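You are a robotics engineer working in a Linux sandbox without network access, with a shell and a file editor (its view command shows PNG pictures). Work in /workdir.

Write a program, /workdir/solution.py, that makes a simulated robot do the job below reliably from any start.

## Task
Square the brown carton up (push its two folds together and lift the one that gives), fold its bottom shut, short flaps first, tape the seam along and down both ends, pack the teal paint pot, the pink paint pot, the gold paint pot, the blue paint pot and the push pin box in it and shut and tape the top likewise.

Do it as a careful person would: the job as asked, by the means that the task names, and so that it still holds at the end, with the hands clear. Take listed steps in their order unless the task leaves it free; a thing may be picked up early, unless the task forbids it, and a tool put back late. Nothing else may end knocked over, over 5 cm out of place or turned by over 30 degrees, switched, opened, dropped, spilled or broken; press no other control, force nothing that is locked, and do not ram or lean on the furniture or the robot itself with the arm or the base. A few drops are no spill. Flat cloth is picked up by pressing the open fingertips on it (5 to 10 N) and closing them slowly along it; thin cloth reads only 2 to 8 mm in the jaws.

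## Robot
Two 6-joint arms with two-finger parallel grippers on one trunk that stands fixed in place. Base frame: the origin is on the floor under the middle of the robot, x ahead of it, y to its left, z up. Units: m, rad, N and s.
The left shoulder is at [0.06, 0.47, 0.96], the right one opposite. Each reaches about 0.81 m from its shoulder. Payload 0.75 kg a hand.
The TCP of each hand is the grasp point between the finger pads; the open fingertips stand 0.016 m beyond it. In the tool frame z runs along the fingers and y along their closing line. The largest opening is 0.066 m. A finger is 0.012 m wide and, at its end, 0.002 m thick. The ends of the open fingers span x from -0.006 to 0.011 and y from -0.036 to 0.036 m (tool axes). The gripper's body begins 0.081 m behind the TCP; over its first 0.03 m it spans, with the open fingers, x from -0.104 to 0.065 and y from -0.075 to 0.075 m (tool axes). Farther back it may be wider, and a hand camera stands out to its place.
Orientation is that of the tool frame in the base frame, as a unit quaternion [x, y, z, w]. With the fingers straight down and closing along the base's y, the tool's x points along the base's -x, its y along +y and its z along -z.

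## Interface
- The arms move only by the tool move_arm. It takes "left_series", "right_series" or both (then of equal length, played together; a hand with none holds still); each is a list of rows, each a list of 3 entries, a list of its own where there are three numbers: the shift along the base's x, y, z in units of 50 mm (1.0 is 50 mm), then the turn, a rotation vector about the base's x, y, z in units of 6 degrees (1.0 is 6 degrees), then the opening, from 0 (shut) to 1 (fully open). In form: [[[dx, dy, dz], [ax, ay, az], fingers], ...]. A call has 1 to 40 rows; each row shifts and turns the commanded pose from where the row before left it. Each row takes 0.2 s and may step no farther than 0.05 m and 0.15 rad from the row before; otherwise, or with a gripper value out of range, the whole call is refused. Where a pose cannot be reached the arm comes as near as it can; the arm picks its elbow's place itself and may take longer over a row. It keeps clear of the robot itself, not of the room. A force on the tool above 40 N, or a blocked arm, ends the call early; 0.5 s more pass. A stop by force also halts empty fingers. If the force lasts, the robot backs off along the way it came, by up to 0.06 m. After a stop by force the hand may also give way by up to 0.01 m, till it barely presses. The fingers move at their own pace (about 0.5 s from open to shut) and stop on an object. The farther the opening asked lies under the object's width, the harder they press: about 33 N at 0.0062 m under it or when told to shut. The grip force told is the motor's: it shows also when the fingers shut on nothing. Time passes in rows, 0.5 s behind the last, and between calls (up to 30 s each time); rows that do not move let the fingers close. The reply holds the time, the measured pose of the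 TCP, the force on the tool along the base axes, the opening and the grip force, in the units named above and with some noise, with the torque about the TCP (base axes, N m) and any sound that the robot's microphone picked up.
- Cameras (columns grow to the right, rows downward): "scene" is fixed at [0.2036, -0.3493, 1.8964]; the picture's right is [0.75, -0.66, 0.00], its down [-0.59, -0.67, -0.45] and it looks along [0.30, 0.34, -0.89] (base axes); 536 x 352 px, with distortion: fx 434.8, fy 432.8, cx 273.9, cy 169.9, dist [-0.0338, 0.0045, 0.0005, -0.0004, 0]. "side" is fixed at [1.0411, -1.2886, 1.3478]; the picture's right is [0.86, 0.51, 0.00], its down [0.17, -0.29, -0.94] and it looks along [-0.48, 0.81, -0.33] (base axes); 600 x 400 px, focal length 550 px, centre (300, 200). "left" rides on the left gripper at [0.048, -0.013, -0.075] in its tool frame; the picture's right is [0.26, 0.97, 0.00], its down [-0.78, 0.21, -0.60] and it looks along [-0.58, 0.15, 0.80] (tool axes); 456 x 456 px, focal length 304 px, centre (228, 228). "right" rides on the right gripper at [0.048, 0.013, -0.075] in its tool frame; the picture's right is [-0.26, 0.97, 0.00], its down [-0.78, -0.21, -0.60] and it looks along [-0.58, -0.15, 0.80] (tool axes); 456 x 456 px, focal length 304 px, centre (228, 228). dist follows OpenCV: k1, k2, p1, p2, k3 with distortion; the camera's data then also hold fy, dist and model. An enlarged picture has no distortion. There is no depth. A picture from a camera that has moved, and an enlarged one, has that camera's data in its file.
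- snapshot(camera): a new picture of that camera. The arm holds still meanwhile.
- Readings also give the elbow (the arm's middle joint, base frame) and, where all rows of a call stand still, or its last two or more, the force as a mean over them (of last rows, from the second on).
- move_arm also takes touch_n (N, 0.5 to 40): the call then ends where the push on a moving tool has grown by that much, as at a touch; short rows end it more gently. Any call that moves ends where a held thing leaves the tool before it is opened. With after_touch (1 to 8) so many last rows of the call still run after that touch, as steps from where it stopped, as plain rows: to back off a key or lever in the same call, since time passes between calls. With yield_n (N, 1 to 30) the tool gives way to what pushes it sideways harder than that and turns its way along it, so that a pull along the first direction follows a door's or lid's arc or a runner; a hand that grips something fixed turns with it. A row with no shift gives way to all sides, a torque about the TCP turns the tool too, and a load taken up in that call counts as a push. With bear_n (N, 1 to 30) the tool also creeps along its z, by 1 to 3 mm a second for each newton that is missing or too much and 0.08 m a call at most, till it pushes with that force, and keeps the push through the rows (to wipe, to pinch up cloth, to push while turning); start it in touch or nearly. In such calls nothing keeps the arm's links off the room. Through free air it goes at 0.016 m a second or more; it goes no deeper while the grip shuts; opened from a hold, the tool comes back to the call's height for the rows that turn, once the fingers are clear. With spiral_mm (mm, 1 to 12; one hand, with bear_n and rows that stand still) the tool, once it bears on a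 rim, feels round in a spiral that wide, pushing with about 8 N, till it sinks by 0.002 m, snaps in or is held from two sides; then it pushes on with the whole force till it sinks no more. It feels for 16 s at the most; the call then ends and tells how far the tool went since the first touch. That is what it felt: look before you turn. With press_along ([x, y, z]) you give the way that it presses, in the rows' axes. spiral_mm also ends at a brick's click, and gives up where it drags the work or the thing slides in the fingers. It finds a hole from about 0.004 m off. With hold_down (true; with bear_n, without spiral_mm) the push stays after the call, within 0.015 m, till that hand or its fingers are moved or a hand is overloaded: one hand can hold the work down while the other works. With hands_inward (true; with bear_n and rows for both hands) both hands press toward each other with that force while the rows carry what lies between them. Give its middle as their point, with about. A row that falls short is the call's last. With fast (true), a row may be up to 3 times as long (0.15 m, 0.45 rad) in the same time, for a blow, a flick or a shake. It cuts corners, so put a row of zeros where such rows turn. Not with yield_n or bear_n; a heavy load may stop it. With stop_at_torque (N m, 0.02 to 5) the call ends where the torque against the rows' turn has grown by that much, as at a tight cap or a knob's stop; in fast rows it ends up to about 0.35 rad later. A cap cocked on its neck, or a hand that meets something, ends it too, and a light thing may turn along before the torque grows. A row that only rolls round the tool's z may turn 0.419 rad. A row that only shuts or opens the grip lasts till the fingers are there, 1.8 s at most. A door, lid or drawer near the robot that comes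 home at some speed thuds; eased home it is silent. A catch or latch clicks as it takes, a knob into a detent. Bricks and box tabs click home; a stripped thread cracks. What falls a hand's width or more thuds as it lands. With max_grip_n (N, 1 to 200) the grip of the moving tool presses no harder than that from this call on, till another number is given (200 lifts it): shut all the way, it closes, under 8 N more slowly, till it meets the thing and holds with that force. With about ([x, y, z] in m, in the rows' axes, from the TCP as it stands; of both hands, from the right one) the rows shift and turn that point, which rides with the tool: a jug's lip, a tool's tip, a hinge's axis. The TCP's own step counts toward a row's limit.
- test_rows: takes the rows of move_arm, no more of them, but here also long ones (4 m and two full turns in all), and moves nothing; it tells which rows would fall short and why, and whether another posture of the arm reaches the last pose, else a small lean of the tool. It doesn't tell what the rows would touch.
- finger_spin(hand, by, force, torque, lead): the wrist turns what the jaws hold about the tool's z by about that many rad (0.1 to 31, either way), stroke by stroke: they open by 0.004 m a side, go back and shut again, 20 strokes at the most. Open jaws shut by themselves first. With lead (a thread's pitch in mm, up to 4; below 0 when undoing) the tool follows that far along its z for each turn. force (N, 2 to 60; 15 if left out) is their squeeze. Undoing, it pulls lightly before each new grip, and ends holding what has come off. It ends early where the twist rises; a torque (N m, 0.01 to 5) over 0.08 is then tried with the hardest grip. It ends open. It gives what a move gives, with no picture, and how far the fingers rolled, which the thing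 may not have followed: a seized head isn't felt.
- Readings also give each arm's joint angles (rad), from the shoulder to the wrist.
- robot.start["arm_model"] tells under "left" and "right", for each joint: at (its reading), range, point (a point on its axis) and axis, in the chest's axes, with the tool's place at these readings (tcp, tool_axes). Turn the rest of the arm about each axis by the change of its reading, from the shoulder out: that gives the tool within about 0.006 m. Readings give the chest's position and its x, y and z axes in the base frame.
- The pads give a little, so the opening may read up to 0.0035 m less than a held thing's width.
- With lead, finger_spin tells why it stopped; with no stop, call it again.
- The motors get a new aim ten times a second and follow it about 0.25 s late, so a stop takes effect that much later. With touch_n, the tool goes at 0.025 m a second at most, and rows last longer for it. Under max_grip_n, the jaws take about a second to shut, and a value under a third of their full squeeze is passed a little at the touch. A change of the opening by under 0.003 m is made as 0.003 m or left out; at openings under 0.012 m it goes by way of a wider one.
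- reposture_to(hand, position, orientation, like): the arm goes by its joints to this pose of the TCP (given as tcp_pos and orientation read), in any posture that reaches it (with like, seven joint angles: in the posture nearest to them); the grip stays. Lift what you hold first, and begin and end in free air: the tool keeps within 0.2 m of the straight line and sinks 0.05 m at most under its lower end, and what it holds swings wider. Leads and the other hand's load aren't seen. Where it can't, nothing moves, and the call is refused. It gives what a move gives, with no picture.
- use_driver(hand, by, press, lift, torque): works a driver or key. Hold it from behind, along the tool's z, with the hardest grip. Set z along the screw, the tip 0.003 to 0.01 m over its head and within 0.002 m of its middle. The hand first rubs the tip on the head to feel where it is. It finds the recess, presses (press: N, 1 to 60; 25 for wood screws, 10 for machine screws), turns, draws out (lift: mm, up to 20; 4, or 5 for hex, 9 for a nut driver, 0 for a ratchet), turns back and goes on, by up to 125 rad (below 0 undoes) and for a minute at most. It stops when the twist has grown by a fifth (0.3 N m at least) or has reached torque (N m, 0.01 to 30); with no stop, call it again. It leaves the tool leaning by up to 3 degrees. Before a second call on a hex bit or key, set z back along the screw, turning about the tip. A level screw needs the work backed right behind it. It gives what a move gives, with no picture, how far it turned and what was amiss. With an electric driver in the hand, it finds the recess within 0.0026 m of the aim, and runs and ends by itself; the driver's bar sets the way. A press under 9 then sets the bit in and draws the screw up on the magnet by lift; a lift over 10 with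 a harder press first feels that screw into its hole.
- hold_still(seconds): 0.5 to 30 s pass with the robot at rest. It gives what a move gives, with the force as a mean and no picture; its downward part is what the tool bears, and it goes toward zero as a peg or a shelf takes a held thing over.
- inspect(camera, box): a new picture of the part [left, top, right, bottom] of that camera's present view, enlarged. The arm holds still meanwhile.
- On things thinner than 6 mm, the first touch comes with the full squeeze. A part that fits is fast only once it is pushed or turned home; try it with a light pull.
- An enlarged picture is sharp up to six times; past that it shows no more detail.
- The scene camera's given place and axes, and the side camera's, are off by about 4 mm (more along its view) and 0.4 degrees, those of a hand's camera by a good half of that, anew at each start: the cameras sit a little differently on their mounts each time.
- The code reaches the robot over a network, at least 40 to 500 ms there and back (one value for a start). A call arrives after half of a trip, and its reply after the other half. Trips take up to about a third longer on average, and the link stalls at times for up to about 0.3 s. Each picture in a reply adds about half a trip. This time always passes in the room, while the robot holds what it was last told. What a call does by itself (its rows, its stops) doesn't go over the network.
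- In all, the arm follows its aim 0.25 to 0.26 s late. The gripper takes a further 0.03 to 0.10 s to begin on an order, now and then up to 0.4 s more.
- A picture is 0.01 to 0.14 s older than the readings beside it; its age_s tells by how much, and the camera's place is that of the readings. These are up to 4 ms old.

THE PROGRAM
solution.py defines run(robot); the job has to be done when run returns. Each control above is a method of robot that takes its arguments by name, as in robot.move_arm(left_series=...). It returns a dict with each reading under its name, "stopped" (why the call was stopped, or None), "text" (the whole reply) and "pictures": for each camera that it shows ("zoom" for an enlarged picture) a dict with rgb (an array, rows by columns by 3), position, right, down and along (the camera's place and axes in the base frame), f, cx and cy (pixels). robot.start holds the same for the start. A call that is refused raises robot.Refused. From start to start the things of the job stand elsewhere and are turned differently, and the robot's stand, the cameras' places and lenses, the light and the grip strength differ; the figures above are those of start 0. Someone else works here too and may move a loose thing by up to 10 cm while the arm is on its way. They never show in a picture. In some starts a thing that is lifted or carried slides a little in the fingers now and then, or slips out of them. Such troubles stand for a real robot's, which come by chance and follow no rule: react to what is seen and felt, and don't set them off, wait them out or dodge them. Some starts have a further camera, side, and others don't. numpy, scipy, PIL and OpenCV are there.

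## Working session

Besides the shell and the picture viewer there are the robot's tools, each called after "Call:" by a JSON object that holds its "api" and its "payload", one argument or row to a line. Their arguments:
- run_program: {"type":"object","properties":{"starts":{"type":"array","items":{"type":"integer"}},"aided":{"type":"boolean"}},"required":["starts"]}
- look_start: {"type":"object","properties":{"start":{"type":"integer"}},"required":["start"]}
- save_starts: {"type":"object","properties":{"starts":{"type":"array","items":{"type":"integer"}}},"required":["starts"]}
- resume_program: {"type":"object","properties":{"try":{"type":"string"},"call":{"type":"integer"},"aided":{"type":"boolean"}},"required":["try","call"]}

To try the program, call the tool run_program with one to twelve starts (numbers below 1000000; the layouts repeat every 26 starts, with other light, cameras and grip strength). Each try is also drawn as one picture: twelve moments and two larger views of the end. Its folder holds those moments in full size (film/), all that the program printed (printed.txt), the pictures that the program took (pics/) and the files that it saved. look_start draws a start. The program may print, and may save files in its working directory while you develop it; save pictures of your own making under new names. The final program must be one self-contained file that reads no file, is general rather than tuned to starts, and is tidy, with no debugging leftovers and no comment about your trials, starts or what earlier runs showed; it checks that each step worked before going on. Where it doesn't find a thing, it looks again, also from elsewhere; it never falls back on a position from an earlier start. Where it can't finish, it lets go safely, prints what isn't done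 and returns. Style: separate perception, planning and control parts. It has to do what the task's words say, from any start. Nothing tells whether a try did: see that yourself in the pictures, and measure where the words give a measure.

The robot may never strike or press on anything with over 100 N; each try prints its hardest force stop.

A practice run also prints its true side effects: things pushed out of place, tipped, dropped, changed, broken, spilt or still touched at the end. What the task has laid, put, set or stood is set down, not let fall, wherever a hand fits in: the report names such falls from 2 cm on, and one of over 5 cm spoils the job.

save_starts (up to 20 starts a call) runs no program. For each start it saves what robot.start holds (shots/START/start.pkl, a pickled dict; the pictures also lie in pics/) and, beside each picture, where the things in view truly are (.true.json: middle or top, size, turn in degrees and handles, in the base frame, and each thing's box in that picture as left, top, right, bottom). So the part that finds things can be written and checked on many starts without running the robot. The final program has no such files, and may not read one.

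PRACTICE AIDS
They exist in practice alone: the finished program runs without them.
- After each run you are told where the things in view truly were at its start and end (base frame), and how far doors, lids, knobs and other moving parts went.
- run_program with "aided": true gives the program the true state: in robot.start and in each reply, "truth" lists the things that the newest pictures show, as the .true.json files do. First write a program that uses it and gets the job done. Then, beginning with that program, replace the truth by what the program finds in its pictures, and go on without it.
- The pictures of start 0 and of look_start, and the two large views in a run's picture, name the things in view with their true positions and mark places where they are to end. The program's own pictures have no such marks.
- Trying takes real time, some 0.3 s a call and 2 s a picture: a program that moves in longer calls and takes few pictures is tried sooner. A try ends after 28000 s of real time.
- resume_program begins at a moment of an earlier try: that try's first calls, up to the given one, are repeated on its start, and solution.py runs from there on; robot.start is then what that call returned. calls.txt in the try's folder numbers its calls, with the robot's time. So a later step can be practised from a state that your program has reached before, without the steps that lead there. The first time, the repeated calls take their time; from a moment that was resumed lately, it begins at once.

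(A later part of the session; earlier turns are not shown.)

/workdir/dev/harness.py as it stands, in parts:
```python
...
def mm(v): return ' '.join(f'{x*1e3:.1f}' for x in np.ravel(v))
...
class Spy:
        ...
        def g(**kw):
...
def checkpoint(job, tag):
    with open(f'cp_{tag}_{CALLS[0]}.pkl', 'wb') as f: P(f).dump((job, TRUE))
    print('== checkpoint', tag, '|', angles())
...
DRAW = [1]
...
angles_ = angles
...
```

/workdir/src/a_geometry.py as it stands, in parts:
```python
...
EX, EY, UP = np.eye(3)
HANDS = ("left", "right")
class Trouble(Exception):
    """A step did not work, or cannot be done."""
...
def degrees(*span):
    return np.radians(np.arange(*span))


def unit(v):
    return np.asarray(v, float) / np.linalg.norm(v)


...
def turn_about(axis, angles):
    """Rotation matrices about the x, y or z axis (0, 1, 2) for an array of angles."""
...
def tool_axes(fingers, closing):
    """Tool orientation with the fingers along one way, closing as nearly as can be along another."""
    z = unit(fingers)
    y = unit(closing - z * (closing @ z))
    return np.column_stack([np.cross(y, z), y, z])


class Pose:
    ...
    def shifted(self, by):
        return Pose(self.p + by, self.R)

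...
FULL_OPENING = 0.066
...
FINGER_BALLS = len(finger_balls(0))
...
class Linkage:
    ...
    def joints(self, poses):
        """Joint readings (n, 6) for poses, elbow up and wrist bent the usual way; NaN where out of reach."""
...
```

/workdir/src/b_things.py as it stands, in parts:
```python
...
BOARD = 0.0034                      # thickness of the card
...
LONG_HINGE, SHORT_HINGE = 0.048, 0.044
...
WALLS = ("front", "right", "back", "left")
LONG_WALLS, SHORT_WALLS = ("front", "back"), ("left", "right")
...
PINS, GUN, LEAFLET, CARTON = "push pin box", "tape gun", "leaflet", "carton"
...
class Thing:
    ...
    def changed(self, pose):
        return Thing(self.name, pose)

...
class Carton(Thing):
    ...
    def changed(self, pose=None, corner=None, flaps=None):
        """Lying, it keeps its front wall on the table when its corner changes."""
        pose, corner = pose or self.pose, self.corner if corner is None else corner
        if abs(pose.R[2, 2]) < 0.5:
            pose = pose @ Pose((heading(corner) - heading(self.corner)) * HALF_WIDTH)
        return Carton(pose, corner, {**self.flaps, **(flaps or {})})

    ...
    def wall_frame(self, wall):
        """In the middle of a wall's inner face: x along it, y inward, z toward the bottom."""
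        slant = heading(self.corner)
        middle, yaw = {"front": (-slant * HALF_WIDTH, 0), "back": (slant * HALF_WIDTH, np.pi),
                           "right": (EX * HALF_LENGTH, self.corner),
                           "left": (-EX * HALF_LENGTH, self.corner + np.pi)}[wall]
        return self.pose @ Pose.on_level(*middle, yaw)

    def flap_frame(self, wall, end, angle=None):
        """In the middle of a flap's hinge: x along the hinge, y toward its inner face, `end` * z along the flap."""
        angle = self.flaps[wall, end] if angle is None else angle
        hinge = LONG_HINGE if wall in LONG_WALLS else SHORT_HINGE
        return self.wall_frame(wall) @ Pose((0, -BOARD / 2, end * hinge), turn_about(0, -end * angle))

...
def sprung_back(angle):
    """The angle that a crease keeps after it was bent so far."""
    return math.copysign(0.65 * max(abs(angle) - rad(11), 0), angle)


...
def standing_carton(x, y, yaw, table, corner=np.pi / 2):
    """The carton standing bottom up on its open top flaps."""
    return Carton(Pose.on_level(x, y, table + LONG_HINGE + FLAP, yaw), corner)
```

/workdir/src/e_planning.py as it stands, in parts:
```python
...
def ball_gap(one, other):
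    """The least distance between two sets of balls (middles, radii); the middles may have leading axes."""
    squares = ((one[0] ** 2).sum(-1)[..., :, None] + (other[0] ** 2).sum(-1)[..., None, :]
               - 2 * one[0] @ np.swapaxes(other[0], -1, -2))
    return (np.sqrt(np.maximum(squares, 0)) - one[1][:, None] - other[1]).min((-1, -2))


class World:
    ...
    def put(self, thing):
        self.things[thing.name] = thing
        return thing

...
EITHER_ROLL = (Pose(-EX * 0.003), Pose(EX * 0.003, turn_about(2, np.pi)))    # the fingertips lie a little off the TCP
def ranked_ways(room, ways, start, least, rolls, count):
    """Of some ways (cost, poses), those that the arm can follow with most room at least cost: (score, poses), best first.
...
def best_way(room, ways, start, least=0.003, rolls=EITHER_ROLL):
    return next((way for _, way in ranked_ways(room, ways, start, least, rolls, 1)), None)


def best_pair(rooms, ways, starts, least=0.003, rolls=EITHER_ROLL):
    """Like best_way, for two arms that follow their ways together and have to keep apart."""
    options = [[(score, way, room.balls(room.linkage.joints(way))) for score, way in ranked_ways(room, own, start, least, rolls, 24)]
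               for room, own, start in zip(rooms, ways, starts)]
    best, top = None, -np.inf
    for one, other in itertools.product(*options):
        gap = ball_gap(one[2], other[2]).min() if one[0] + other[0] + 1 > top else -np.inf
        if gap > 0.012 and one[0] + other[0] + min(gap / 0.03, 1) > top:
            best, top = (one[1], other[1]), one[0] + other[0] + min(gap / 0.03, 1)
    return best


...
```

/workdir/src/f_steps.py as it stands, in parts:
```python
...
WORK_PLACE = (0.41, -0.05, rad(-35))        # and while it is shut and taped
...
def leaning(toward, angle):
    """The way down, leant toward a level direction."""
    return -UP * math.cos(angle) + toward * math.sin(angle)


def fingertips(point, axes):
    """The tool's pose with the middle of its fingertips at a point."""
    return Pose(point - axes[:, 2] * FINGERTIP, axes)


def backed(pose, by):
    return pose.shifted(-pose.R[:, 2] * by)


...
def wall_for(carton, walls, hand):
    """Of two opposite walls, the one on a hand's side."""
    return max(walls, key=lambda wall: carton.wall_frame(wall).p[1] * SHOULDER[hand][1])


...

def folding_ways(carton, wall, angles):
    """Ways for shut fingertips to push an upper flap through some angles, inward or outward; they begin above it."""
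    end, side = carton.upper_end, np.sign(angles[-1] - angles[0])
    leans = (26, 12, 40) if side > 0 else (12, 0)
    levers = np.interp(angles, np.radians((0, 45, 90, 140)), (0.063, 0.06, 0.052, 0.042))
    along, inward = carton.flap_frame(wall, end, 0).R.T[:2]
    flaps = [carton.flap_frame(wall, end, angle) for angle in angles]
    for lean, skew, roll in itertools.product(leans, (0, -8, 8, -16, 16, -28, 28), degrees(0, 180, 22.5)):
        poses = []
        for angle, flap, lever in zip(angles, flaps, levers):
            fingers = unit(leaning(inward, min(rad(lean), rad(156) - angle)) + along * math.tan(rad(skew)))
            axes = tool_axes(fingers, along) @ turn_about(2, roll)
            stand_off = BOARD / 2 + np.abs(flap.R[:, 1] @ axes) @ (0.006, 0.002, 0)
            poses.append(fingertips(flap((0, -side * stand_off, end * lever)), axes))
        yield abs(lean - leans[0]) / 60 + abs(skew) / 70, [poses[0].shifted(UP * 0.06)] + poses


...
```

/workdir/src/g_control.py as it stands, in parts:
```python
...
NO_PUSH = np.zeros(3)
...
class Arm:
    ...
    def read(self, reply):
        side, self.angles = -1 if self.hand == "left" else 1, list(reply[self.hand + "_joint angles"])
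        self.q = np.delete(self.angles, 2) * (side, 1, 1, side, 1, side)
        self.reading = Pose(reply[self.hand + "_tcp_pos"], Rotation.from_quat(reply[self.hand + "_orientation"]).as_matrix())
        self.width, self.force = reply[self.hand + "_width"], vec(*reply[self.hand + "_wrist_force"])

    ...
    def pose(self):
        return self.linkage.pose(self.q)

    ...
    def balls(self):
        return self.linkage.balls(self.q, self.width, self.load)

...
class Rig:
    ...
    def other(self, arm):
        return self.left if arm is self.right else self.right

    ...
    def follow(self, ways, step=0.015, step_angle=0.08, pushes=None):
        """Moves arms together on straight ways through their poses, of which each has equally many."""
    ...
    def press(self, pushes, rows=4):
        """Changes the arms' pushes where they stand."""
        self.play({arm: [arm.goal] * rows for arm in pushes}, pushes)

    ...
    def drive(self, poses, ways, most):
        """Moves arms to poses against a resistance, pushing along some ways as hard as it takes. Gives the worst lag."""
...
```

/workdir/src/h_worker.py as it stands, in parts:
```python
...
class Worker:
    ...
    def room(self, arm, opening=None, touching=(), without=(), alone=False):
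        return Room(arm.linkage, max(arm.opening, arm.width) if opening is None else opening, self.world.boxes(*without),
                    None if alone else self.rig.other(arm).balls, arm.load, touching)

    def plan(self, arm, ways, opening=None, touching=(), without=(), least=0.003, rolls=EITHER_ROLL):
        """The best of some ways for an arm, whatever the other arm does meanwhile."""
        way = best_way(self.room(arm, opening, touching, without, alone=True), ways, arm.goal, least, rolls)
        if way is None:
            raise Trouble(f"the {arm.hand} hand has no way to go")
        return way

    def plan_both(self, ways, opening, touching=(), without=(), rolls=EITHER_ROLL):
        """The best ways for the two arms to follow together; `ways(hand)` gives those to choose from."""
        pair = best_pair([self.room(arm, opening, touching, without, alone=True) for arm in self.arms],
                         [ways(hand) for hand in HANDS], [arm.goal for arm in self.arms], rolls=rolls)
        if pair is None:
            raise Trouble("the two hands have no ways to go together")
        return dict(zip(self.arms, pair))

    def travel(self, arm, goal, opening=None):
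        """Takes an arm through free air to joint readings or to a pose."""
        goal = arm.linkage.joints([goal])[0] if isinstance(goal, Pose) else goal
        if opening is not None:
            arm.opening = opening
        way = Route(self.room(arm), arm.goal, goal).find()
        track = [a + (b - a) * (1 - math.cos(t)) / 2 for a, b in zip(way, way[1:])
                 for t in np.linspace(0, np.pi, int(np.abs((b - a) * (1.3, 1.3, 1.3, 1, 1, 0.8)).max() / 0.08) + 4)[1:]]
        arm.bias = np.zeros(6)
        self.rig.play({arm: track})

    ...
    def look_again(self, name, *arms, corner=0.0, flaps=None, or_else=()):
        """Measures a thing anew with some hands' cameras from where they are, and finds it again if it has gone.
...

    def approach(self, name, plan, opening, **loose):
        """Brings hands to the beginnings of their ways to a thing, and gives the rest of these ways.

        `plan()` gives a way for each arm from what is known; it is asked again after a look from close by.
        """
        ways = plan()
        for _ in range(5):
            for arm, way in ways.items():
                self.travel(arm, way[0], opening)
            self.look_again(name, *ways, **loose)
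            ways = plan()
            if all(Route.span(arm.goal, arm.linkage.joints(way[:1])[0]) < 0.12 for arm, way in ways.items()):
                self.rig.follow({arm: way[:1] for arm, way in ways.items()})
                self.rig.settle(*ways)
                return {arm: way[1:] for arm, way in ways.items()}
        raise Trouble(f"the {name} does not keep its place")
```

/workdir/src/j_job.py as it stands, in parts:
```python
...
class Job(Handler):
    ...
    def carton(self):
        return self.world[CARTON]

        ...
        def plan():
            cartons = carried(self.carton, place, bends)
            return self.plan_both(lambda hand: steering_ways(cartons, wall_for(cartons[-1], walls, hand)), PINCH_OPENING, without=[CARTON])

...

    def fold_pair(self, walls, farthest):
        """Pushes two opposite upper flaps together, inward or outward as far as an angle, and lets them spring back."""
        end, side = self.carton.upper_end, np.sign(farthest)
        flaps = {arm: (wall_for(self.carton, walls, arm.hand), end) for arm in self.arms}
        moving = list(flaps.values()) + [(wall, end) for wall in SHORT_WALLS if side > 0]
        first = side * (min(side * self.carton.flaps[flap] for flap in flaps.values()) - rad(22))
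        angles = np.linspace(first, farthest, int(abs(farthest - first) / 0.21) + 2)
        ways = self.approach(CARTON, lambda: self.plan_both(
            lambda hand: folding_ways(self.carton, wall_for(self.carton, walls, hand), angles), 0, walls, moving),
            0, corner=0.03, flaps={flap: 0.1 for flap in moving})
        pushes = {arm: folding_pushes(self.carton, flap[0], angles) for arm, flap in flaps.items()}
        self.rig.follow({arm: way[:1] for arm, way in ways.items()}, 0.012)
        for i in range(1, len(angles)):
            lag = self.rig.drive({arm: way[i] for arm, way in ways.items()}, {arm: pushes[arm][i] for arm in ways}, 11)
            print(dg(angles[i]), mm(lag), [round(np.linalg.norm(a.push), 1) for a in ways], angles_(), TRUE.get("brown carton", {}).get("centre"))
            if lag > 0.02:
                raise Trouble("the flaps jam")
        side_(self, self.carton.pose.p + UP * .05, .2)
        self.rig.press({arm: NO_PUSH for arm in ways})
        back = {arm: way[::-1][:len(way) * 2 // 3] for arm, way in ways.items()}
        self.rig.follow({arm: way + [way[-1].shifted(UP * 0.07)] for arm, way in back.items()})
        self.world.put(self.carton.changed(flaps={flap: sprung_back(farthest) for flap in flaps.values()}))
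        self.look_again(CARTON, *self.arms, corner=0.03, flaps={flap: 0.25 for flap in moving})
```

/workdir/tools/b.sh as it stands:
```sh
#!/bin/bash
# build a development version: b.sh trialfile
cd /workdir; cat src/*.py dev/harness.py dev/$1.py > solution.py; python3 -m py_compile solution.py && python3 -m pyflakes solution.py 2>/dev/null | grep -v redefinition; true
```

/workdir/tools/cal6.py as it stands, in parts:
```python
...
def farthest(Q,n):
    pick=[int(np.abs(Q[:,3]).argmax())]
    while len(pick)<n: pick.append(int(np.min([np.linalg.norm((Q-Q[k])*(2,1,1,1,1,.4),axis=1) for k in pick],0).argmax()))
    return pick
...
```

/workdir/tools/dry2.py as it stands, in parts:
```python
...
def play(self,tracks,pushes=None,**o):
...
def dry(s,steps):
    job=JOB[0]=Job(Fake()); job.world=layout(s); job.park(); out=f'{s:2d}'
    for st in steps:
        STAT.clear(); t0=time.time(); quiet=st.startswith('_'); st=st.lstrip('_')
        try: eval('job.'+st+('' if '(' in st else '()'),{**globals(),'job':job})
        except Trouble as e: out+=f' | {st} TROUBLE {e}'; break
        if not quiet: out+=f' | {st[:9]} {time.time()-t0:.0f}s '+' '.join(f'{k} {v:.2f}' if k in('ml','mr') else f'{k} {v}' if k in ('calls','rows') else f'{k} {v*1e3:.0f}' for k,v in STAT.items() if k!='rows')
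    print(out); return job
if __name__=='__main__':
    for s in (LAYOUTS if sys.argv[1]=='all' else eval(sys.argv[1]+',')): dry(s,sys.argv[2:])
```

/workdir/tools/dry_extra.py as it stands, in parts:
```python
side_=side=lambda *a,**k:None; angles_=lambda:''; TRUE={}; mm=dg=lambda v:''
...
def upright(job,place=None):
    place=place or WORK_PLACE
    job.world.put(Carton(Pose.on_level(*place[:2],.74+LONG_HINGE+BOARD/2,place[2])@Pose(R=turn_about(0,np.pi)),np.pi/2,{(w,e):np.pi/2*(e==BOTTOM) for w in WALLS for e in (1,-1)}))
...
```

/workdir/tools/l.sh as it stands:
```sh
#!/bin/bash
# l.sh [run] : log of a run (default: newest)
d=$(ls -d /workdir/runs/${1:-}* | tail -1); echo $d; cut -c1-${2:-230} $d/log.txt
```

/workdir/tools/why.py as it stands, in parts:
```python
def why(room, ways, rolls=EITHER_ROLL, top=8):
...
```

```bash
cd /workdir; ls runs | tail -8; ls runs/086*/; cat > dev/t6.py <<'EOF'
RESUME=('086_start4','steered')
def trial(job):
    DRAW[0]=1
    job.fold_pair(LONG_WALLS,rad(90)); checkpoint(job,'long')
EOF
tools/b.sh t6
```

```text
082_start4
083_start4
084_start4
085_start4
086_start4
087_start4
088_start4
089_start4
calls.txt
cp_long_194.pkl
cp_short_157.pkl
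cp_square_137.pkl
cp_steered_172.pkl
film
film.png
fit_125_cart0.png
fit_125_cart1.png
fit_125_cart2.png
fit_137_cart0.png
fit_137_cart1.png
fit_137_cart2.png
fit_143_cart0.png
fit_143_cart1.png
fit_143_cart2.png
fit_157_cart0.png
fit_157_cart1.png
fit_157_cart2.png
fit_162_cart0.png
fit_162_cart1.png
fit_162_cart2.png
fit_172_cart0.png
fit_172_cart1.png
fit_172_cart2.png
fit_177_cart0.png
fit_177_cart1.png
fit_177_cart2.png
fit_191_cart0.png
fit_191_cart1.png
fit_191_cart2.png
fit_194_cart0.png
log.txt
pics
printed.txt
rec.pkl
solution.py
```

Call:
{"api": "resume_program", "payload": {
  "try": "086_start4",
  "call": 172,
  "aided": true
}}

```text
start 4: the program ran to its end; ended at 500 s after 34 calls; force stops 0; side effects: none; picture: runs/090_start4/film.png
truly, at the start (base frame, m): brown carton middle [0.463, 0.092, 0.742], turned -93.0 degrees; teal paint pot middle [0.59, 0.215, 0.76], turned -79.0 degrees; brown carton inside top [0.421, 0.095, 0.818], turned -93.0 degrees; pink paint pot middle [0.61, 0.322, 0.76], turned -102.0 degrees; gold paint pot middle [0.499, -0.312, 0.76], turned -84.0 degrees; blue paint pot middle [0.743, -0.344, 0.76], turned -105.0 degrees; push pin box middle [0.463, 0.29, 0.757], turned -90.0 degrees; brown carton left bottom flap middle [0.382, 0.127, 0.748], turned to 0.0 degrees (shut 90.0, open 0.0); brown carton back bottom flap middle [0.369, -0.053, 0.751], turned to 0.0 degrees (shut 90.0, open 0.0); brown carton front bottom flap middle [0.377, 0.097, 0.742], turned to 0.0 degrees (shut 90.0, open 0.0); brown carton left wall middle [0.464, 0.123, 0.748], turned to 2.0 degrees (shut 90.0, open 0.0); brown carton back wall middle [0.455, -0.057, 0.751], turned to 178.0 degrees (shut 90.0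, open 0.0); brown carton left top flap middle [0.547, 0.118, 0.748], turned to 0.0 degrees (shut 90.0, open 0.0); brown carton front top flap middle [0.549, 0.088, 0.742], turned to 0.0 degrees (shut 90.0, open 0.0); brown carton back top flap middle [0.542, -0.062, 0.751], turned to 0.0 degrees (shut 90.0, open 0.0)
truly, at the end (base frame, m): brown carton middle [0.324, -0.156, 0.864], turned -39.0 degrees; teal paint pot middle [0.331, 0.354, 0.76], turned -79.0 degrees; brown carton inside top [0.373, -0.097, 0.906], turned -39.0 degrees; pink paint pot middle [0.61, 0.322, 0.76], turned -102.0 degrees; gold paint pot middle [0.499, -0.312, 0.76], turned -84.0 degrees; blue paint pot middle [0.743, -0.344, 0.76], turned -105.0 degrees; push pin box middle [0.454, 0.403, 0.757], turned -55.0 degrees; red tape gun middle [0.505, -0.478, 0.769], turned 4.0 degrees
truly, parts that move: brown carton left bottom flap turns from 90 (shut) to 0 (open) degrees: 0 at the start, -1 to 140.2 on the way, 88.2 at the end; brown carton back bottom flap turns from 90 (shut) to 0 (open) degrees: 0 at the start, -6.7 to 20.4 on the way, 4.9 at the end; brown carton front bottom flap turns from 90 (shut) to 0 (open) degrees: 0 at the start, -1.5 to 65.9 on the way, 35.8 at the end; brown carton left wall turns from 90 (shut) to 0 (open) degrees: 2 at the start, 2 to 90.4 on the way, 87.7 at the end; brown carton back wall turns from 90 (shut) to 0 (open) degrees: 178 at the start, 89.6 to 178 on the way, 92.3 at the end; brown carton left top flap turns from 90 (shut) to 0 (open) degrees: 0 at the start, -1.2 to 0 on the way, -1.2 at the end; brown carton front top flap turns from 90 (shut) to 0 (open) degrees: 0 at the start, 0 to 3.4 on the way, 1.8 at the end; brown carton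 back top flap turns from 90 (shut) to 0 (open) degrees: 0 at the start, -1.4 to 1.2 on the way, -1.2 at the end
```

```bash
cd /workdir; tools/l.sh "" 220
```

```text
/workdir/runs/090_start4
#177    measure share 0.94 of 525 EST corner 87.2 bB=-6 fT=2 fB=2 lB=82 rB=80 front 367.1 -107.4 863.8 yaw -34.6 | TRUE bB=-6 fT=2 lB=84 lW=87 rB=83 rW=87 front ([0.368, -0.112, 0.864], -34.0, 90)
#181 -15.1 2.7 [np.float64(0.0), np.float64(0.0)] TRUE bB=-6 fT=2 lB=84 lW=87 rB=83 rW=87 [0.368, -0.112, 0.864]
#182 -3.4 1.5 [np.float64(0.0), np.float64(0.0)] TRUE bB=-6 fT=2 lB=84 lW=87 rB=83 rW=87 [0.367, -0.114, 0.864]
#184 8.3 3.1 [np.float64(1.9), np.float64(0.0)] TRUE bB=1 fB=6 fT=1 lB=84 lW=88 rB=83 rW=88 [0.369, -0.111, 0.864]
#187 20.0 1.5 [np.float64(4.9), np.float64(0.0)] TRUE bB=15 bT=1 fB=12 fT=1 lB=84 lW=89 rB=83 rW=89 [0.372, -0.106, 0.864]
#189 31.6 0.9 [np.float64(6.1), np.float64(0.3)] TRUE bB=20 fB=27 fT=2 lB=84 lW=90 rB=83 rW=90 [0.371, -0.108, 0.864]
#190 43.3 1.0 [np.float64(6.1), np.float64(0.3)] TRUE bB=20 fB=42 fT=3 lB=87 lW=89 rB=85 rW=89 [0.369, -0.11, 0.864]
#193 55.0 2.4 [np.float64(2.1), np.float64(0.0)] TRUE bB=12 bT=-1 fB=64 fT=2 lB=89 lW=88 rB=87 rW=88 [0.352, -0.125, 0.864]
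#194 66.7 2.3 [np.float64(2.1), np.float64(0.0)] TRUE bB=6 bT=-1 fB=66 fT=2 lB=89 lW=88 rB=87 rW=88 [0.344, -0.133, 0.864]
#196 78.3 5.7 [np.float64(0.0), np.float64(0.0)] TRUE bB=5 bT=-1 fB=36 fT=2 lB=88 lW=88 rB=85 rW=88 [0.325, -0.156, 0.864]
#197 90.0 1.8 [np.float64(0.0), np.float64(0.0)] TRUE bB=5 bT=-1 fB=36 fT=2 lB=88 lW=88 rB=85 rW=88 [0.324, -0.156, 0.864]
#203    measure share 0.08 of 441 EST corner 87.3 bB=52 fT=2 fB=59 lB=83 rB=79 front 366.4 -102.6 863.8 yaw -38.9 | TRUE bB=5 bT=-1 fB=36 fT=2 lB=88 lW=88 rB=85 rW=88 front ([0.324, -0.156, 0.864], -39.0, 90)
#203    measure share 0.47 of 409 EST corner 87.5 bB=55 fT=2 fB=51 lB=86 rB=84 front 322.1 -151.4 863.8 yaw -39.7 | TRUE bB=5 bT=-1 fB=36 fT=2 lB=88 lW=88 rB=85 rW=88 front ([0.324, -0.156, 0.864], -39.0, 90)
#206    measure share 0.65 of 134 EST corner 87.5 bB=52 fT=2 fB=51 lB=82 rB=80 front 323.4 -151.4 863.8 yaw -39.1 | TRUE  front ([0.324, -0.156, 0.864], -39.0, 90)
#206 Traceback (most recent call last):
  File "solution.py", line 1736, in run
    try: trial(job)
         ~~~~~^^^^^
  File "solution.py", line 1744, in trial
    job.fold_pair(LONG_WALLS,rad(90)); checkpoint(job,'long')
    ~~~~~~~~~~~~~^^^^^^^^^^^^^^^^^^^^
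  File "solution.py", line 1655, in fold_pair
    self.look_again(CARTON, *self.arms, corner=0.03, flaps={flap: 0.25 for flap in moving})
    ~~~~~~~~~~~~~~~^^^^^^^^^^^^^^^^^^^^^^^^^^^^^^^^^^^^^^^^^^^^^^^^^^^^^^^^^^^^^^^^^^^^^^^^
  File "solution.py", line 1416, in look_again
    raise Trouble("the carton is not as it should be")
<run_path>.Trouble: the carton is not as it should be

#206 end, cpu 3.8 TRUE 
```

```bash
cd /workdir; cat tools/dry_extra.py; cat tools/why.py; cat dev/e20.py | head -40; grep -n "wedge" -r dev/*.py | head -10
```

```text
side_=side=lambda *a,**k:None; angles_=lambda:''; TRUE={}; mm=dg=lambda v:''
import builtins
def print(*a):
    if a and a[0] not in ('','z','span'): builtins.print(*a)
def stood(job,corner=34): job.world.put(standing_carton(*STAND_PLACE,.74,rad(corner)))
def upright(job,place=None):
    place=place or WORK_PLACE
    job.world.put(Carton(Pose.on_level(*place[:2],.74+LONG_HINGE+BOARD/2,place[2])@Pose(R=turn_about(0,np.pi)),np.pi/2,{(w,e):np.pi/2*(e==BOTTOM) for w in WALLS for e in (1,-1)}))
Job.stood=stood; Job.upright=upright
def why(room, ways, rolls=EITHER_ROLL, top=8):
    out=[]; nt=0; n=0
    for k,((cost,poses),roll) in enumerate(itertools.product(list(ways),rolls)):
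        n+=1
        way=[p@roll for p in poses]; q=room.linkage.joints(through(way,.025,.2))
        jm=np.minimum(q-SAFE_LOW,SAFE_HIGH-q)
        if np.isnan(q).any(): continue
        m,r=room.balls(q); g=room.boxes.distance(m)-r[:,None]; g[...,:FINGER_BALLS+len(room.load),room.touched]=np.inf
        i=np.unravel_index(g.argmin(),g.shape); b=i[1]-FINGER_BALLS-len(room.load)
        j=np.unravel_index(jm.argmin(),jm.shape); jump=np.abs(np.diff(q,axis=0)).max()
        out.append((min(g.min()/.02,jm.min()/.25,1 if jump<2.5 else -1),f'#{k} cost {cost:.2f} jm {jm.min():.2f} q{j[1]} at {j[0]}/{len(q)} gap {g.min()*1e3:.0f} at {i[0]} ball {b} {room.boxes.list[i[2]].name} jump {jump:.1f}'))
    builtins.print(len(out),'of',n,'reachable')
    for s,t in sorted(out,reverse=True)[:top]: builtins.print('  ',t)
def run(robot):
    b=Bot(robot,('035',112,20))
    Z=A([0,0,1.]); ex=A([1,0,0.]); ey=A([0,1,0.])
    c=A([.3765,.0035,.908])
    R=tool(-Z-ey*.12,x=-ey)
    def P(l,h,g=0): return tip(c+ex*(l-.004)+ey*.03+Z*h,R),R,g
    def pose(s,a,r,lean,off=0):
        R=tool(-Z-s*ey*np.tan(rad(lean)),x=-s*ey)
        d=Z*np.cos(rad(a))-s*ey*np.sin(rad(a)); n=Z*np.sin(rad(a))+s*ey*np.cos(rad(a))
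        return tip(c+Z*.004+s*ey*.077+d*r+n*(.004+off)-ex*.004,R),R,0
    def up(p,h): return (p[0]+Z*h,p[1],p[2])
    b.go('left',P(0,.04,.8))
    for h,w in ((.012,.8),(0,.75),(-.012,.69),(-.022,.64)):
        b.go('left',P(0,h,w),v=.006); b.angles()
    b.goq('right',*up(pose(-1,0,.055,55,.03),.03),branch=1)
    b.go('right',pose(-1,0,.055,55,.015))
    for a in (15,30,45,55):
        b.go('right',pose(-1,a,.05,55),v=.01); b.angles()
    b.zoom('side',c,.22); b.zoom('scene',c,.2)
    b.go('left',P(0,-.01,.4),P(0,.03,.3),(P(0,.085,0)[0]+ey*.03,tool(-Z-ey*.4,x=-ey),0)); b.angles()
    b.go('left',up(pose(1,0,.055,35,.03),.04),pose(1,0,.055,35,.015))
    for a,a2 in ((15,55),(35,55),(55,55),(75,75),(95,95),(110,110)):
        b.go2([pose(1,a,.05,35)],[pose(-1,a2,.05,40)],v=.01); b.angles()
    b.r.hold_still(seconds=5)
    b.zoom('side',c,.22)
    b.go2([up(pose(1,60,.05,35,.03),.02)],[up(pose(-1,60,.05,35,.03),.02)],quiet=True); b.angles()
    b.zoom('side',c,.22)
    b.truth('carton','wall')
```

```bash
cd /workdir; python3 - <<'EOF'
import re
p='src/f_steps.py'; s=open(p).read()
a=s.index('def folding_ways'); 
s=s[:a]+'''def folding_angles(carton, walls, farthest):
    """The angles through which some upper flaps are pushed, from well before they are met."""
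    side = np.sign(farthest)
    first = side * (min(side * carton.flaps[wall, carton.upper_end] for wall in walls) - rad(22))
    return np.linspace(first, farthest, int(abs(farthest - first) / 0.21) + 2)


def folding_ways(carton, wall, angles):
    """Ways for shut fingertips to push an upper flap through some angles, inward or outward; they begin above it."""
    end, side = carton.upper_end, np.sign(angles[-1] - angles[0])
    leans = (12, 0) if side < 0 else (26, 12, 40) if wall in SHORT_WALLS else (42, 30, 54)
    levers = np.interp(angles, np.radians((0, 45, 90, 140)), (0.063, 0.06, 0.052, 0.042))
    along, inward = carton.flap_frame(wall, end, 0).R.T[:2]
    flaps = [carton.flap_frame(wall, end, angle) for angle in angles]
    for lean, skew, roll in itertools.product(leans, (0, -8, 8, -16, 16, -28, 28), degrees(0, 180, 22.5)):
        poses = []
        for angle, flap, lever in zip(angles, flaps, levers):
            fingers = unit(leaning(inward, min(rad(lean), rad(156) - angle)) + along * math.tan(rad(skew)))
            axes = tool_axes(fingers, along) @ turn_about(2, roll)
            stand_off = BOARD / 2 + np.abs(flap.R[:, 1] @ axes) @ (0.006, 0.002, 0)
            poses.append(fingertips(flap((0, -side * stand_off, end * lever)), axes))
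        yield abs(lean - leans[0]) / 60 + abs(skew) / 70, [poses[0].shifted(UP * 0.06)] + poses


def folding_pushes(carton, wall, angles):
    """The ways to push on a flap at each angle: across it, and toward its hinge too, which keeps the carton down."""
    end, side = carton.upper_end, np.sign(angles[-1] - angles[0])
    return [carton.flap_frame(wall, end, angle).R @ (0, side, -0.6 * end * max(math.cos(angle), 0)) for angle in angles]


def holding_ways(carton, wall, held, free):
    """Ways for open fingers to hold both short flaps down near a long wall for so many steps, then to keep clear."""
    along, inward = carton.wall_frame(wall).R.T[:2]
    point = carton.pose.p - inward * 0.027 + UP * (SHORT_HINGE - 0.013)
    for lean in (4, -4, 12):
        down = fingertips(point, tool_axes(leaning(inward, rad(lean)), along))
        yield abs(lean - 4) / 40, [backed(down, 0.075)] + [down] * held + [backed(down, 0.075)] * free
'''
open(p,'w').write(s)

p='src/h_worker.py'; s=open(p).read()
s=s.replace('''    def plan_both(self, ways, opening, touching=(), without=(), rolls=EITHER_ROLL):
        """The best ways for the two arms to follow together; `ways(hand)` gives those to choose from."""
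        pair = best_pair([self.room(arm, opening, touching, without, alone=True) for arm in self.arms],
                         [ways(hand) for hand in HANDS], [arm.goal for arm in self.arms], rolls=rolls)
''','''    def plan_both(self, ways, openings, touching=(), without=(), rolls=EITHER_ROLL):
        """The best ways for the two arms to follow together; `ways(hand)` gives those to choose from."""
        rooms = [self.room(arm, opening, touching, without, alone=True) for arm, opening in zip(self.arms, np.broadcast_to(openings, 2))]
        pair = best_pair(rooms, [ways(hand) for hand in HANDS], [arm.goal for arm in self.arms], rolls=rolls)
''')
s=s.replace('''    def plan(self, arm, ways, opening=None, touching=(), without=(), least=0.003, rolls=EITHER_ROLL):
        """The best of some ways for an arm, whatever the other arm does meanwhile."""
        way = best_way(self.room(arm, opening, touching, without, alone=True), ways, arm.goal, least, rolls)
''','''    def plan(self, arm, ways, opening=None, touching=(), without=(), alone=True, least=0.003, rolls=EITHER_ROLL):
        """The best of some ways for an arm; unless it is `alone`, the other arm stays where it is."""
        way = best_way(self.room(arm, opening, touching, without, alone), ways, arm.goal, least, rolls)
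''')
s=s.replace("self.rig.play({arm: track})","self.rig.play({arm: track}, {arm: NO_PUSH})")
s=s.replace('''    def approach(self, name, plan, opening, **loose):''','''    def approach(self, name, plan, openings, **loose):''')
s=s.replace('''            for arm, way in ways.items():
                self.travel(arm, way[0], opening)
''','''            for (arm, way), opening in zip(ways.items(), np.broadcast_to(openings, 2)):
                self.travel(arm, way[0], float(opening))
''')
open(p,'w').write(s)

p='src/j_job.py'; s=open(p).read()
a=s.index('    def fold_pair')
s=s[:a]+'''    def push_flaps(self, ways, pushes, steps):
        """Drives hands through some steps of their ways, each pushing along its own row of directions."""
        for i in steps:
            lag = self.rig.drive({arm: ways[arm][i] for arm in pushes}, {arm: pushes[arm][i] for arm in pushes}, 12)
            print(i, mm(lag), [round(float(np.linalg.norm(a.push)), 1) for a in self.arms], angles_(), TRUE.get("brown carton", {}).get("centre"))
            if lag > 0.02:
                raise Trouble("the flaps jam")

    def let_spring(self, ways, farthest):
        """Takes the hands back along their ways, and sees how far the flaps, which were bent so far, have sprung back."""
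        side_(self, self.carton.pose.p + UP * .05, .2)
        self.rig.press({arm: NO_PUSH for arm in ways})
        count = min(map(len, ways.values())) * 2 // 3
        self.rig.follow({arm: way[::-1][:count] + [way[-count].shifted(UP * 0.07)] for arm, way in ways.items()})
        end = self.carton.upper_end
        self.world.put(self.carton.changed(flaps={(wall, end): sprung_back(angle) for wall, angle in farthest.items()}))
        self.look_again(CARTON, *self.arms, corner=0.03, flaps={(wall, end): 0.25 for wall in WALLS})

    def fold_pair(self, walls, farthest):
        """Pushes two opposite upper flaps at once, inward or outward as far as an angle."""
        moving = [(wall, self.carton.upper_end) for wall in walls]
        angles = folding_angles(self.carton, walls, farthest)
        ways = self.approach(CARTON, lambda: self.plan_both(
            lambda hand: folding_ways(self.carton, wall_for(self.carton, walls, hand), angles), 0, walls, moving),
            0, corner=0.03, flaps={flap: 0.1 for flap in moving})
        self.rig.follow({arm: way[:1] for arm, way in ways.items()}, 0.012)
        pushes = {arm: folding_pushes(self.carton, wall_for(self.carton, walls, arm.hand), angles) for arm in ways}
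        self.push_flaps(ways, pushes, range(1, len(angles)))
        self.let_spring(ways, {wall: farthest for wall in walls})

    def fold_long_flaps(self):
        """The right hand holds the short flaps down while the left folds one long flap; then it folds the other."""
        end, left, right = self.carton.upper_end, self.left, self.right
        first, second = (wall_for(self.carton, LONG_WALLS, hand) for hand in HANDS)
        angles = folding_angles(self.carton, [first], np.pi / 2)
        held = max(int(np.sum(angles < rad(68))), 1)
        moving = [(wall, end) for wall in SHORT_WALLS + (first,)]
        ways = self.approach(CARTON, lambda: self.plan_both(
            lambda hand: folding_ways(self.carton, first, angles) if hand == "left" else holding_ways(self.carton, second, held, len(angles) - held),
            (0, FULL_OPENING), LONG_WALLS, moving), (0, FULL_OPENING), corner=0.03, flaps={(wall, end): 0.1 for wall in WALLS})
        pushes = {left: folding_pushes(self.carton, first, angles), right: [-UP] * held}
        self.rig.follow({arm: way[:1] for arm, way in ways.items()}, 0.012)
        self.push_flaps(ways, pushes, range(held))
        side_(self, self.carton.pose.p + UP * .05, .2)
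        self.rig.follow({right: ways[right][-1:]}, pushes={right: NO_PUSH})
        self.push_flaps(ways, {left: pushes[left]}, range(held, len(angles)))
        self.rig.press({left: -UP * 18})
        self.world.put(self.carton.changed(flaps={flap: np.pi / 2 for flap in moving}))
        angles = folding_angles(self.carton, [second], np.pi / 2)
        ways.update(self.approach(CARTON, lambda: {right: self.plan(
            right, folding_ways(self.carton, second, angles), 0, [first, second], moving + [(second, end)], alone=False)},
            0, flaps={(second, end): 0.1}))
        self.rig.follow({right: ways[right][:1]}, 0.012)
        self.rig.press({left: self.carton.wall_frame(first).R[:, 1] * 3 - UP * 18})
        self.push_flaps(ways, {right: folding_pushes(self.carton, second, angles)}, range(1, len(angles)))
        self.let_spring(ways, {wall: np.pi / 2 for wall in LONG_WALLS})
'''
open(p,'w').write(s)
EOF
cat >> tools/dry_extra.py <<'EOF'
def flaps(job,**k): job.world.put(job.carton.changed(flaps={(w,job.carton.upper_end):rad(a) for w,a in k.items()}))
def at(job,place): job.world.put(standing_carton(*place,.74))
Job.flaps=flaps; Job.at=at
_p=print
def print(*a):
    if a and not isinstance(a[0],int): _p(*a)
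EOF
OMP_NUM_THREADS=1 python3 tools/dry2.py 4,8 _make_room '_at(WORK_PLACE)' '_flaps(left=80,right=80)' fold_long_flaps _park _upright '_flaps(left=75,right=75)' fold_long_flaps
```

```text
 4 | fold_long_flaps TROUBLE the two hands have no ways to go together
 8 | fold_long_flaps TROUBLE the two hands have no ways to go together
```

```bash
cd /workdir; cat > /tmp/q1.py <<'EOF'
import sys; sys.argv=['x']
src=open('/workdir/tools/dry2.py').read().replace("if __name__=='__main__'","if 0"); exec(src); exec(open('tools/why.py').read())
job=dry(4,['_make_room','_at(WORK_PLACE)','_flaps(left=80,right=80)'])
for mode in (0,1):
  if mode: job.upright(); job.flaps(left=75,right=75)
  c=job.carton; end=c.upper_end
  first,second=(wall_for(c,LONG_WALLS,h) for h in HANDS)
  angles=folding_angles(c,[first],np.pi/2); moving=[(w,end) for w in SHORT_WALLS+(first,)]
  why(job.room(job.left,0,LONG_WALLS,moving,True),folding_ways(c,first,angles),top=4)
  why(job.room(job.right,FULL_OPENING,LONG_WALLS,moving,True),holding_ways(c,second,7,3),top=4)
EOF
OMP_NUM_THREADS=1 python3 /tmp/q1.py
```

```text
 4
128 of 336 reachable
   #95 cost 0.40 jm 0.44 q4 at 13/14 gap 39 at 13 ball 5 back jump 0.1
   #94 cost 0.40 jm 0.45 q4 at 13/14 gap 31 at 13 ball 15 back jump 0.1
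   #93 cost 0.40 jm 0.44 q4 at 13/14 gap 29 at 13 ball 18 back jump 0.1
   #92 cost 0.40 jm 0.45 q4 at 13/14 gap 26 at 13 ball 15 back jump 0.1
6 of 6 reachable
   #0 cost 0.00 jm -0.03 q5 at 0/15 gap 4 at 3 ball 0 ('front', 1) jump 0.1
   #2 cost 0.20 jm -0.04 q5 at 3/15 gap 19 at 3 ball 0 ('front', 1) jump 0.1
   #3 cost 0.20 jm 0.27 q2 at 0/15 gap -4 at 3 ball 15 ('front', 1) jump 0.1
   #5 cost 0.20 jm 0.69 q1 at 3/15 gap -6 at 3 ball 15 ('front', 1) jump 0.1
169 of 336 reachable
   #99 cost 0.40 jm 0.36 q4 at 13/14 gap 25 at 13 ball 5 front jump 0.1
   #98 cost 0.40 jm 0.35 q4 at 13/14 gap 24 at 13 ball 6 front jump 0.1
   #97 cost 0.40 jm 0.36 q4 at 13/14 gap 24 at 13 ball 5 front jump 0.1
   #96 cost 0.40 jm 0.35 q4 at 13/14 gap 31 at 13 ball 6 front jump 0.1
6 of 6 reachable
   #1 cost 0.00 jm -0.03 q5 at 0/15 gap 4 at 3 ball 0 ('back', -1) jump 0.1
   #3 cost 0.20 jm -0.04 q5 at 3/15 gap 19 at 3 ball 0 ('back', -1) jump 0.1
   #2 cost 0.20 jm 0.39 q1 at 3/15 gap -4 at 3 ball 15 ('back', -1) jump 0.1
   #4 cost 0.20 jm 0.58 q1 at 3/15 gap -6 at 3 ball 15 ('back', -1) jump 0.1
```

```bash
cd /workdir; python3 - <<'EOF'
p='src/f_steps.py'; s=open(p).read()
s=s.replace('''    for lean in (4, -4, 12):
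        down = fingertips(point, tool_axes(leaning(inward, rad(lean)), along))
        yield abs(lean - 4) / 40, [backed(down, 0.075)] + [down] * held + [backed(down, 0.075)] * free
''','''    for lean, roll in itertools.product((0, -5, 5), (0, -7, 7, -14, 14)):
        down = fingertips(point, tool_axes(leaning(inward, rad(lean)), along) @ turn_about(2, rad(roll)))
        yield abs(lean) / 40 + abs(roll) / 25, [backed(down, 0.075)] + [down] * held + [backed(down, 0.075)] * free
''')
open(p,'w').write(s)
EOF
OMP_NUM_THREADS=1 python3 tools/dry2.py 4,8 _make_room '_at(WORK_PLACE)' '_flaps(left=80,right=80)' fold_long_flaps _park _upright '_flaps(left=75,right=75)' fold_long_flaps
cat > dev/t6.py <<'EOF'
RESUME=('089_start4','steered')
def trial(job):
    DRAW[0]=1
    job.fold_long_flaps(); checkpoint(job,'long')
EOF
tools/b.sh t6
```

```text
 4 | fold_long 1s calls 33 ml 0.18 mr 0.09 arms 13 | fold_long_flaps TROUBLE the two hands have no ways to go together
 8 | fold_long 1s calls 33 ml 0.18 mr 0.09 arms 13 | fold_long_flaps TROUBLE the two hands have no ways to go together
```

```bash
cd /workdir; cat > /tmp/q1.py <<'EOF'
import sys; sys.argv=['x']
src=open('/workdir/tools/dry2.py').read().replace("if __name__=='__main__'","if 0"); exec(src); exec(open('tools/why.py').read())
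job=dry(4,['_make_room','_at(WORK_PLACE)','_flaps(left=80,right=80)'])
for mode in (0,1):
  if mode: job.upright(); job.flaps(left=75,right=75)
  c=job.carton; end=c.upper_end
  first,second=(wall_for(c,LONG_WALLS,h) for h in HANDS)
  angles=folding_angles(c,[first],np.pi/2); moving=[(w,end) for w in SHORT_WALLS+(first,)]; held=int(sum(angles<rad(68)))
  rl=job.room(job.left,0,LONG_WALLS,moving,True); rr=job.room(job.right,FULL_OPENING,LONG_WALLS,moving,True)
  A=ranked_ways(rl,folding_ways(c,first,angles),job.left.goal,.003,EITHER_ROLL,24); B=ranked_ways(rr,holding_ways(c,second,held,len(angles)-held),job.right.goal,.003,EITHER_ROLL,24)
  W=c.wall_frame(first).R[:,1]
  for s,w in B[:8]:
    builtins.print(round(s,2),'x.in',(w[1].R[:,0]@W).round(2),'z.in',(w[1].R[:,2]@W).round(2),[ (lambda g:(int(g.min()*1e3),int(g.argmin())))(ball_gap(rl.balls(rl.linkage.joints(a)),rr.balls(rr.linkage.joints(w)))) for _,a in A[:8]])
  builtins.print([(round(float(s),2),np.degrees(np.arccos(-a[1].R[2,2])).round().item()) for s,a in A])
EOF
OMP_NUM_THREADS=1 python3 /tmp/q1.py
```

```text
 4
0.52 x.in -0.99 z.in 0.09 [(-3, 8), (-20, 11), (-5, 9), (-7, 8), (-5, 9), (-9, 10), (-6, 10), (-9, 10)]
0.48 x.in -0.97 z.in 0.09 [(-2, 8), (-25, 11), (-5, 9), (-6, 9), (-6, 9), (-7, 10), (-7, 10), (-8, 10)]
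0.21 x.in -0.99 z.in 0.0 [(6, 8), (-12, 11), (3, 9), (2, 9), (3, 9), (2, 9), (5, 8), (5, 10)]
-0.2 x.in -0.97 z.in 0.09 [(1, 8), (-14, 10), (1, 8), (-19, 10), (0, 10), (-4, 10), (4, 10), (-4, 10)]
[(1.62, 44.0), (1.62, 44.0), (1.62, 44.0), (1.62, 44.0), (1.62, 44.0), (1.62, 44.0), (1.62, 44.0), (1.62, 44.0), (1.62, 44.0), (1.62, 44.0), (1.62, 44.0), (1.62, 44.0), (1.62, 44.0), (1.62, 44.0), (1.54, 54.0), (1.54, 54.0), (1.54, 54.0), (1.54, 54.0), (1.52, 54.0), (1.51, 54.0), (1.45, 49.0), (1.45, 49.0), (1.45, 49.0), (1.45, 49.0)]
0.51 x.in -0.99 z.in 0.09 [(-32, 11), (-2, 8), (-7, 9), (-5, 9), (-7, 9), (-4, 9), (-6, 9), (-7, 9)]
0.48 x.in -0.97 z.in 0.09 [(-32, 11), (-2, 8), (-9, 11), (-3, 9), (-7, 9), (-4, 10), (-5, 9), (-6, 9)]
0.21 x.in -0.99 z.in -0.0 [(-19, 11), (6, 8), (2, 11), (3, 9), (1, 9), (4, 9), (2, 9), (1, 9)]
-0.19 x.in -0.97 z.in 0.09 [(-20, 11), (0, 8), (-13, 10), (-1, 9), (-8, 10), (-1, 9), (0, 8), (-2, 8)]
[(1.74, 43.0), (1.74, 43.0), (1.74, 43.0), (1.74, 43.0), (1.74, 43.0), (1.74, 43.0), (1.74, 43.0), (1.74, 43.0), (1.74, 43.0), (1.74, 43.0), (1.73, 43.0), (1.73, 43.0), (1.72, 43.0), (1.72, 43.0), (1.62, 44.0), (1.62, 44.0), (1.62, 44.0), (1.62, 44.0), (1.62, 44.0), (1.62, 44.0), (1.62, 44.0), (1.62, 44.0), (1.62, 44.0), (1.62, 44.0)]
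```

```bash
cd /workdir; python3 - <<'EOF'
p='src/f_steps.py'; s=open(p).read()
s=s.replace('''        yield abs(lean) / 40 + abs(roll) / 25, [backed(down, 0.075)] + [down] * held + [backed(down, 0.075)] * free
''','''        clear = backed(down, 0.095).shifted(-inward * 0.05)
        yield abs(lean) / 40 + abs(roll) / 25, [backed(down, 0.075)] + [down] * held + [backed(down, 0.085)] + [clear] * (free - 1)
''').replace("else (42, 30, 54)","else (54, 46)")
open(p,'w').write(s)
p='src/j_job.py'; s=open(p).read()
s=s.replace("self.rig.follow({right: ways[right][-1:]}, pushes={right: NO_PUSH})","self.rig.press({right: NO_PUSH})\n        self.rig.follow({right: ways[right][held:]})")
open(p,'w').write(s)
EOF
OMP_NUM_THREADS=1 python3 /tmp/q1.py | cut -c1-200;  OMP_NUM_THREADS=1 python3 tools/dry2.py 4,8 _make_room '_at(WORK_PLACE)' '_flaps(left=80,right=80)' fold_long_flaps _park _upright '_flaps(left=75,right=75)' fold_long_flaps; tools/b.sh t6
```

```text
 4
0.17 x.in -0.97 z.in 0.09 [(1, 8), (6, 8), (4, 8), (3, 8), (4, 7), (3, 7), (4, 8), (-3, 10)]
-0.05 x.in -0.99 z.in 0.09 [(0, 8), (4, 8), (2, 8), (2, 8), (3, 7), (1, 7), (2, 7), (-3, 10)]
-0.54 x.in -0.97 z.in 0.09 [(6, 7), (6, 8), (6, 7), (7, 7), (6, 7), (4, 7), (6, 7), (2, 10)]
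[(1.74, 54.0), (1.74, 54.0), (1.74, 54.0), (1.74, 54.0), (1.72, 54.0), (1.71, 54.0), (1.65, 54.0), (1.64, 54.0), (1.62, 56.0), (1.62, 56.0), (1.62, 56.0), (1.62, 56.0), (1.62, 56.0), (1.62, 56.0), (1.
0.17 x.in -0.97 z.in 0.09 [(1, 8), (3, 7), (6, 8), (4, 8), (-3, 10), (-1, 10), (4, 7), (1, 8)]
-0.05 x.in -0.99 z.in 0.09 [(0, 8), (1, 7), (4, 8), (2, 8), (-3, 10), (0, 10), (3, 7), (0, 7)]
-0.53 x.in -0.97 z.in 0.09 [(6, 7), (4, 7), (6, 8), (6, 7), (2, 10), (5, 7), (7, 7), (6, 7)]
[(1.65, 54.0), (1.64, 54.0), (1.64, 54.0), (1.63, 54.0), (1.63, 54.0), (1.62, 56.0), (1.62, 56.0), (1.62, 56.0), (1.62, 56.0), (1.62, 56.0), (1.62, 56.0), (1.62, 56.0), (1.62, 56.0), (1.62, 56.0), (1.
 4 | fold_long_flaps TROUBLE the two hands have no ways to go together
 8 | fold_long_flaps TROUBLE the two hands have no ways to go together
```

```bash
cd /workdir; cat >> /tmp/q1.py <<'EOF'
  for s,w in B[:3]:
   for _,a in A[:6]:
    (m1,r1),(m2,r2)=rl.balls(rl.linkage.joints(a)),rr.balls(rr.linkage.joints(w))
    d=np.linalg.norm(m1[:,:,None]-m2[:,None],axis=-1)-r1[:,None]-r2; i=np.unravel_index(d.argmin(),d.shape)
    builtins.print(i[0],i[1]-FINGER_BALLS,i[2]-FINGER_BALLS,(d.min((1,2))*1e3).round(), a[5].R[:,0].round(1))
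  builtins.print(np.degrees(angles).round(),held); break
EOF
OMP_NUM_THREADS=1 python3 /tmp/q1.py | cut -c1-200 | tail -19
```

```text
8 -21 15 [59. 61. 48. 35. 23. 13.  6.  2.  2.  4. 25. 75.] [ 0.9  0.  -0.5]
8 -19 15 [61. 62. 49. 37. 25. 16. 11.  7.  7.  8. 22. 72.] [ 0.7 -0.6  0.4]
8 -19 15 [61. 62. 49. 37. 25. 15.  9.  5.  4.  6. 38. 84.] [ 0.4 -0.7  0.6]
8 -19 15 [61. 62. 49. 36. 24. 15.  8.  4.  3.  6. 36. 85.] [ 0.  -0.6  0.8]
7 -25 15 [61. 62. 49. 36. 24. 14.  8.  5.  5.  8. 31. 81.] [-0.3 -0.5  0.8]
7 -27 15 [59. 61. 48. 35. 23. 13.  7.  3.  3.  5.  9. 54.] [ 0.6  0.3 -0.7]
8 -21 15 [58. 59. 46. 33. 21. 11.  5.  1.  1.  3. 23. 73.] [ 0.9  0.  -0.5]
8 -19 15 [59. 60. 47. 35. 23. 14.  9.  5.  4.  6. 23. 72.] [ 0.7 -0.6  0.4]
8 -19 15 [59. 61. 48. 35. 22. 13.  7.  3.  2.  5. 41. 85.] [ 0.4 -0.7  0.6]
8 -19 15 [60. 61. 48. 35. 22. 12.  6.  3.  3.  5. 35. 84.] [ 0.  -0.6  0.8]
7 -25 15 [60. 61. 48. 35. 22. 13.  7.  4.  5.  8. 31. 80.] [-0.3 -0.5  0.8]
7 -27 15 [58. 59. 46. 33. 21. 11.  5.  1.  1.  3. 11. 55.] [ 0.6  0.3 -0.7]
7 -27 15 [60. 62. 49. 36. 24. 15. 10.  7.  7.  9. 21. 73.] [ 0.9  0.  -0.5]
8 -19 15 [60. 61. 48. 36. 24. 15. 10.  6.  6.  9. 31. 77.] [ 0.7 -0.6  0.4]
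7 -25 15 [61. 62. 49. 36. 24. 14.  9.  6.  7.  9. 37. 89.] [ 0.4 -0.7  0.6]
7 -25 15 [61. 62. 50. 37. 24. 15. 10.  8.  9. 11. 35. 85.] [ 0.  -0.6  0.8]
7 -28 15 [61. 63. 50. 37. 25. 15.  9.  6.  7.  9. 36. 83.] [-0.3 -0.5  0.8]
7 -27 15 [60. 61. 48. 35. 23. 14.  8.  5.  5.  7. 17. 64.] [ 0.6  0.3 -0.7]
[-22. -11.   0.  12.  23.  34.  45.  56.  68.  79.  90.] 9
```

```bash
cd /workdir; sed -i 's/else (54, 46)/else (62, 54)/; s/for lean, roll in itertools.product((0, -5, 5), (0, -7, 7, -14, 14)):/for lean, roll in itertools.product((0, -5, 5, -10), (0, -7, 7, -14, 14)):/' src/f_steps.py; sed -i 's/angles < rad(68)/angles < rad(62)/' src/j_job.py; sed -i 's/angles<rad(68)/angles<rad(62)/' /tmp/q1.py; OMP_NUM_THREADS=1 python3 /tmp/q1.py | cut -c1-200 | grep x.in;  OMP_NUM_THREADS=1 python3 tools/dry2.py 4,8 _make_room '_at(WORK_PLACE)' '_flaps(left=80,right=80)' fold_long_flaps _park _upright '_flaps(left=75,right=75)' fold_long_flaps; tools/b.sh t6
```

```text
0.17 x.in -0.97 z.in 0.09 [(8, 7), (6, 7), (8, 7), (6, 7), (7, 7), (5, 7), (7, 7), (9, 7)]
-0.05 x.in -0.99 z.in 0.09 [(7, 7), (5, 7), (6, 7), (4, 7), (6, 7), (4, 7), (6, 7), (9, 7)]
-0.54 x.in -0.97 z.in 0.09 [(9, 7), (8, 7), (9, 7), (8, 7), (10, 7), (9, 7), (12, 7), (11, 7)]
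 4 | fold_long 1s calls 34 ml 0.28 mr 0.03 arms 11 | fold_long 2s calls 34 ml 0.26 mr 0.03 arms 12
 8 | fold_long 1s calls 34 ml 0.28 mr 0.03 arms 11 | fold_long 2s calls 34 ml 0.26 mr 0.03 arms 12
```

```bash
cd /workdir; sed -i 's/least, rolls, 24)/least, rolls, 64)/' src/e_planning.py; sed -i 's/SHORT_HINGE - 0.013/SHORT_HINGE - 0.010/' src/f_steps.py;  OMP_NUM_THREADS=1 python3 tools/dry2.py 4,8 _make_room '_at(WORK_PLACE)' '_flaps(left=80,right=80)' fold_long_flaps _park _upright '_flaps(left=75,right=75)' fold_long_flaps; tools/b.sh t6
```

```text
 4 | fold_long 1s calls 34 ml 0.28 mr 0.09 arms 19 | fold_long 2s calls 34 ml 0.26 mr 0.09 arms 19
 8 | fold_long 1s calls 34 ml 0.28 mr 0.09 arms 19 | fold_long 2s calls 34 ml 0.26 mr 0.09 arms 19
```

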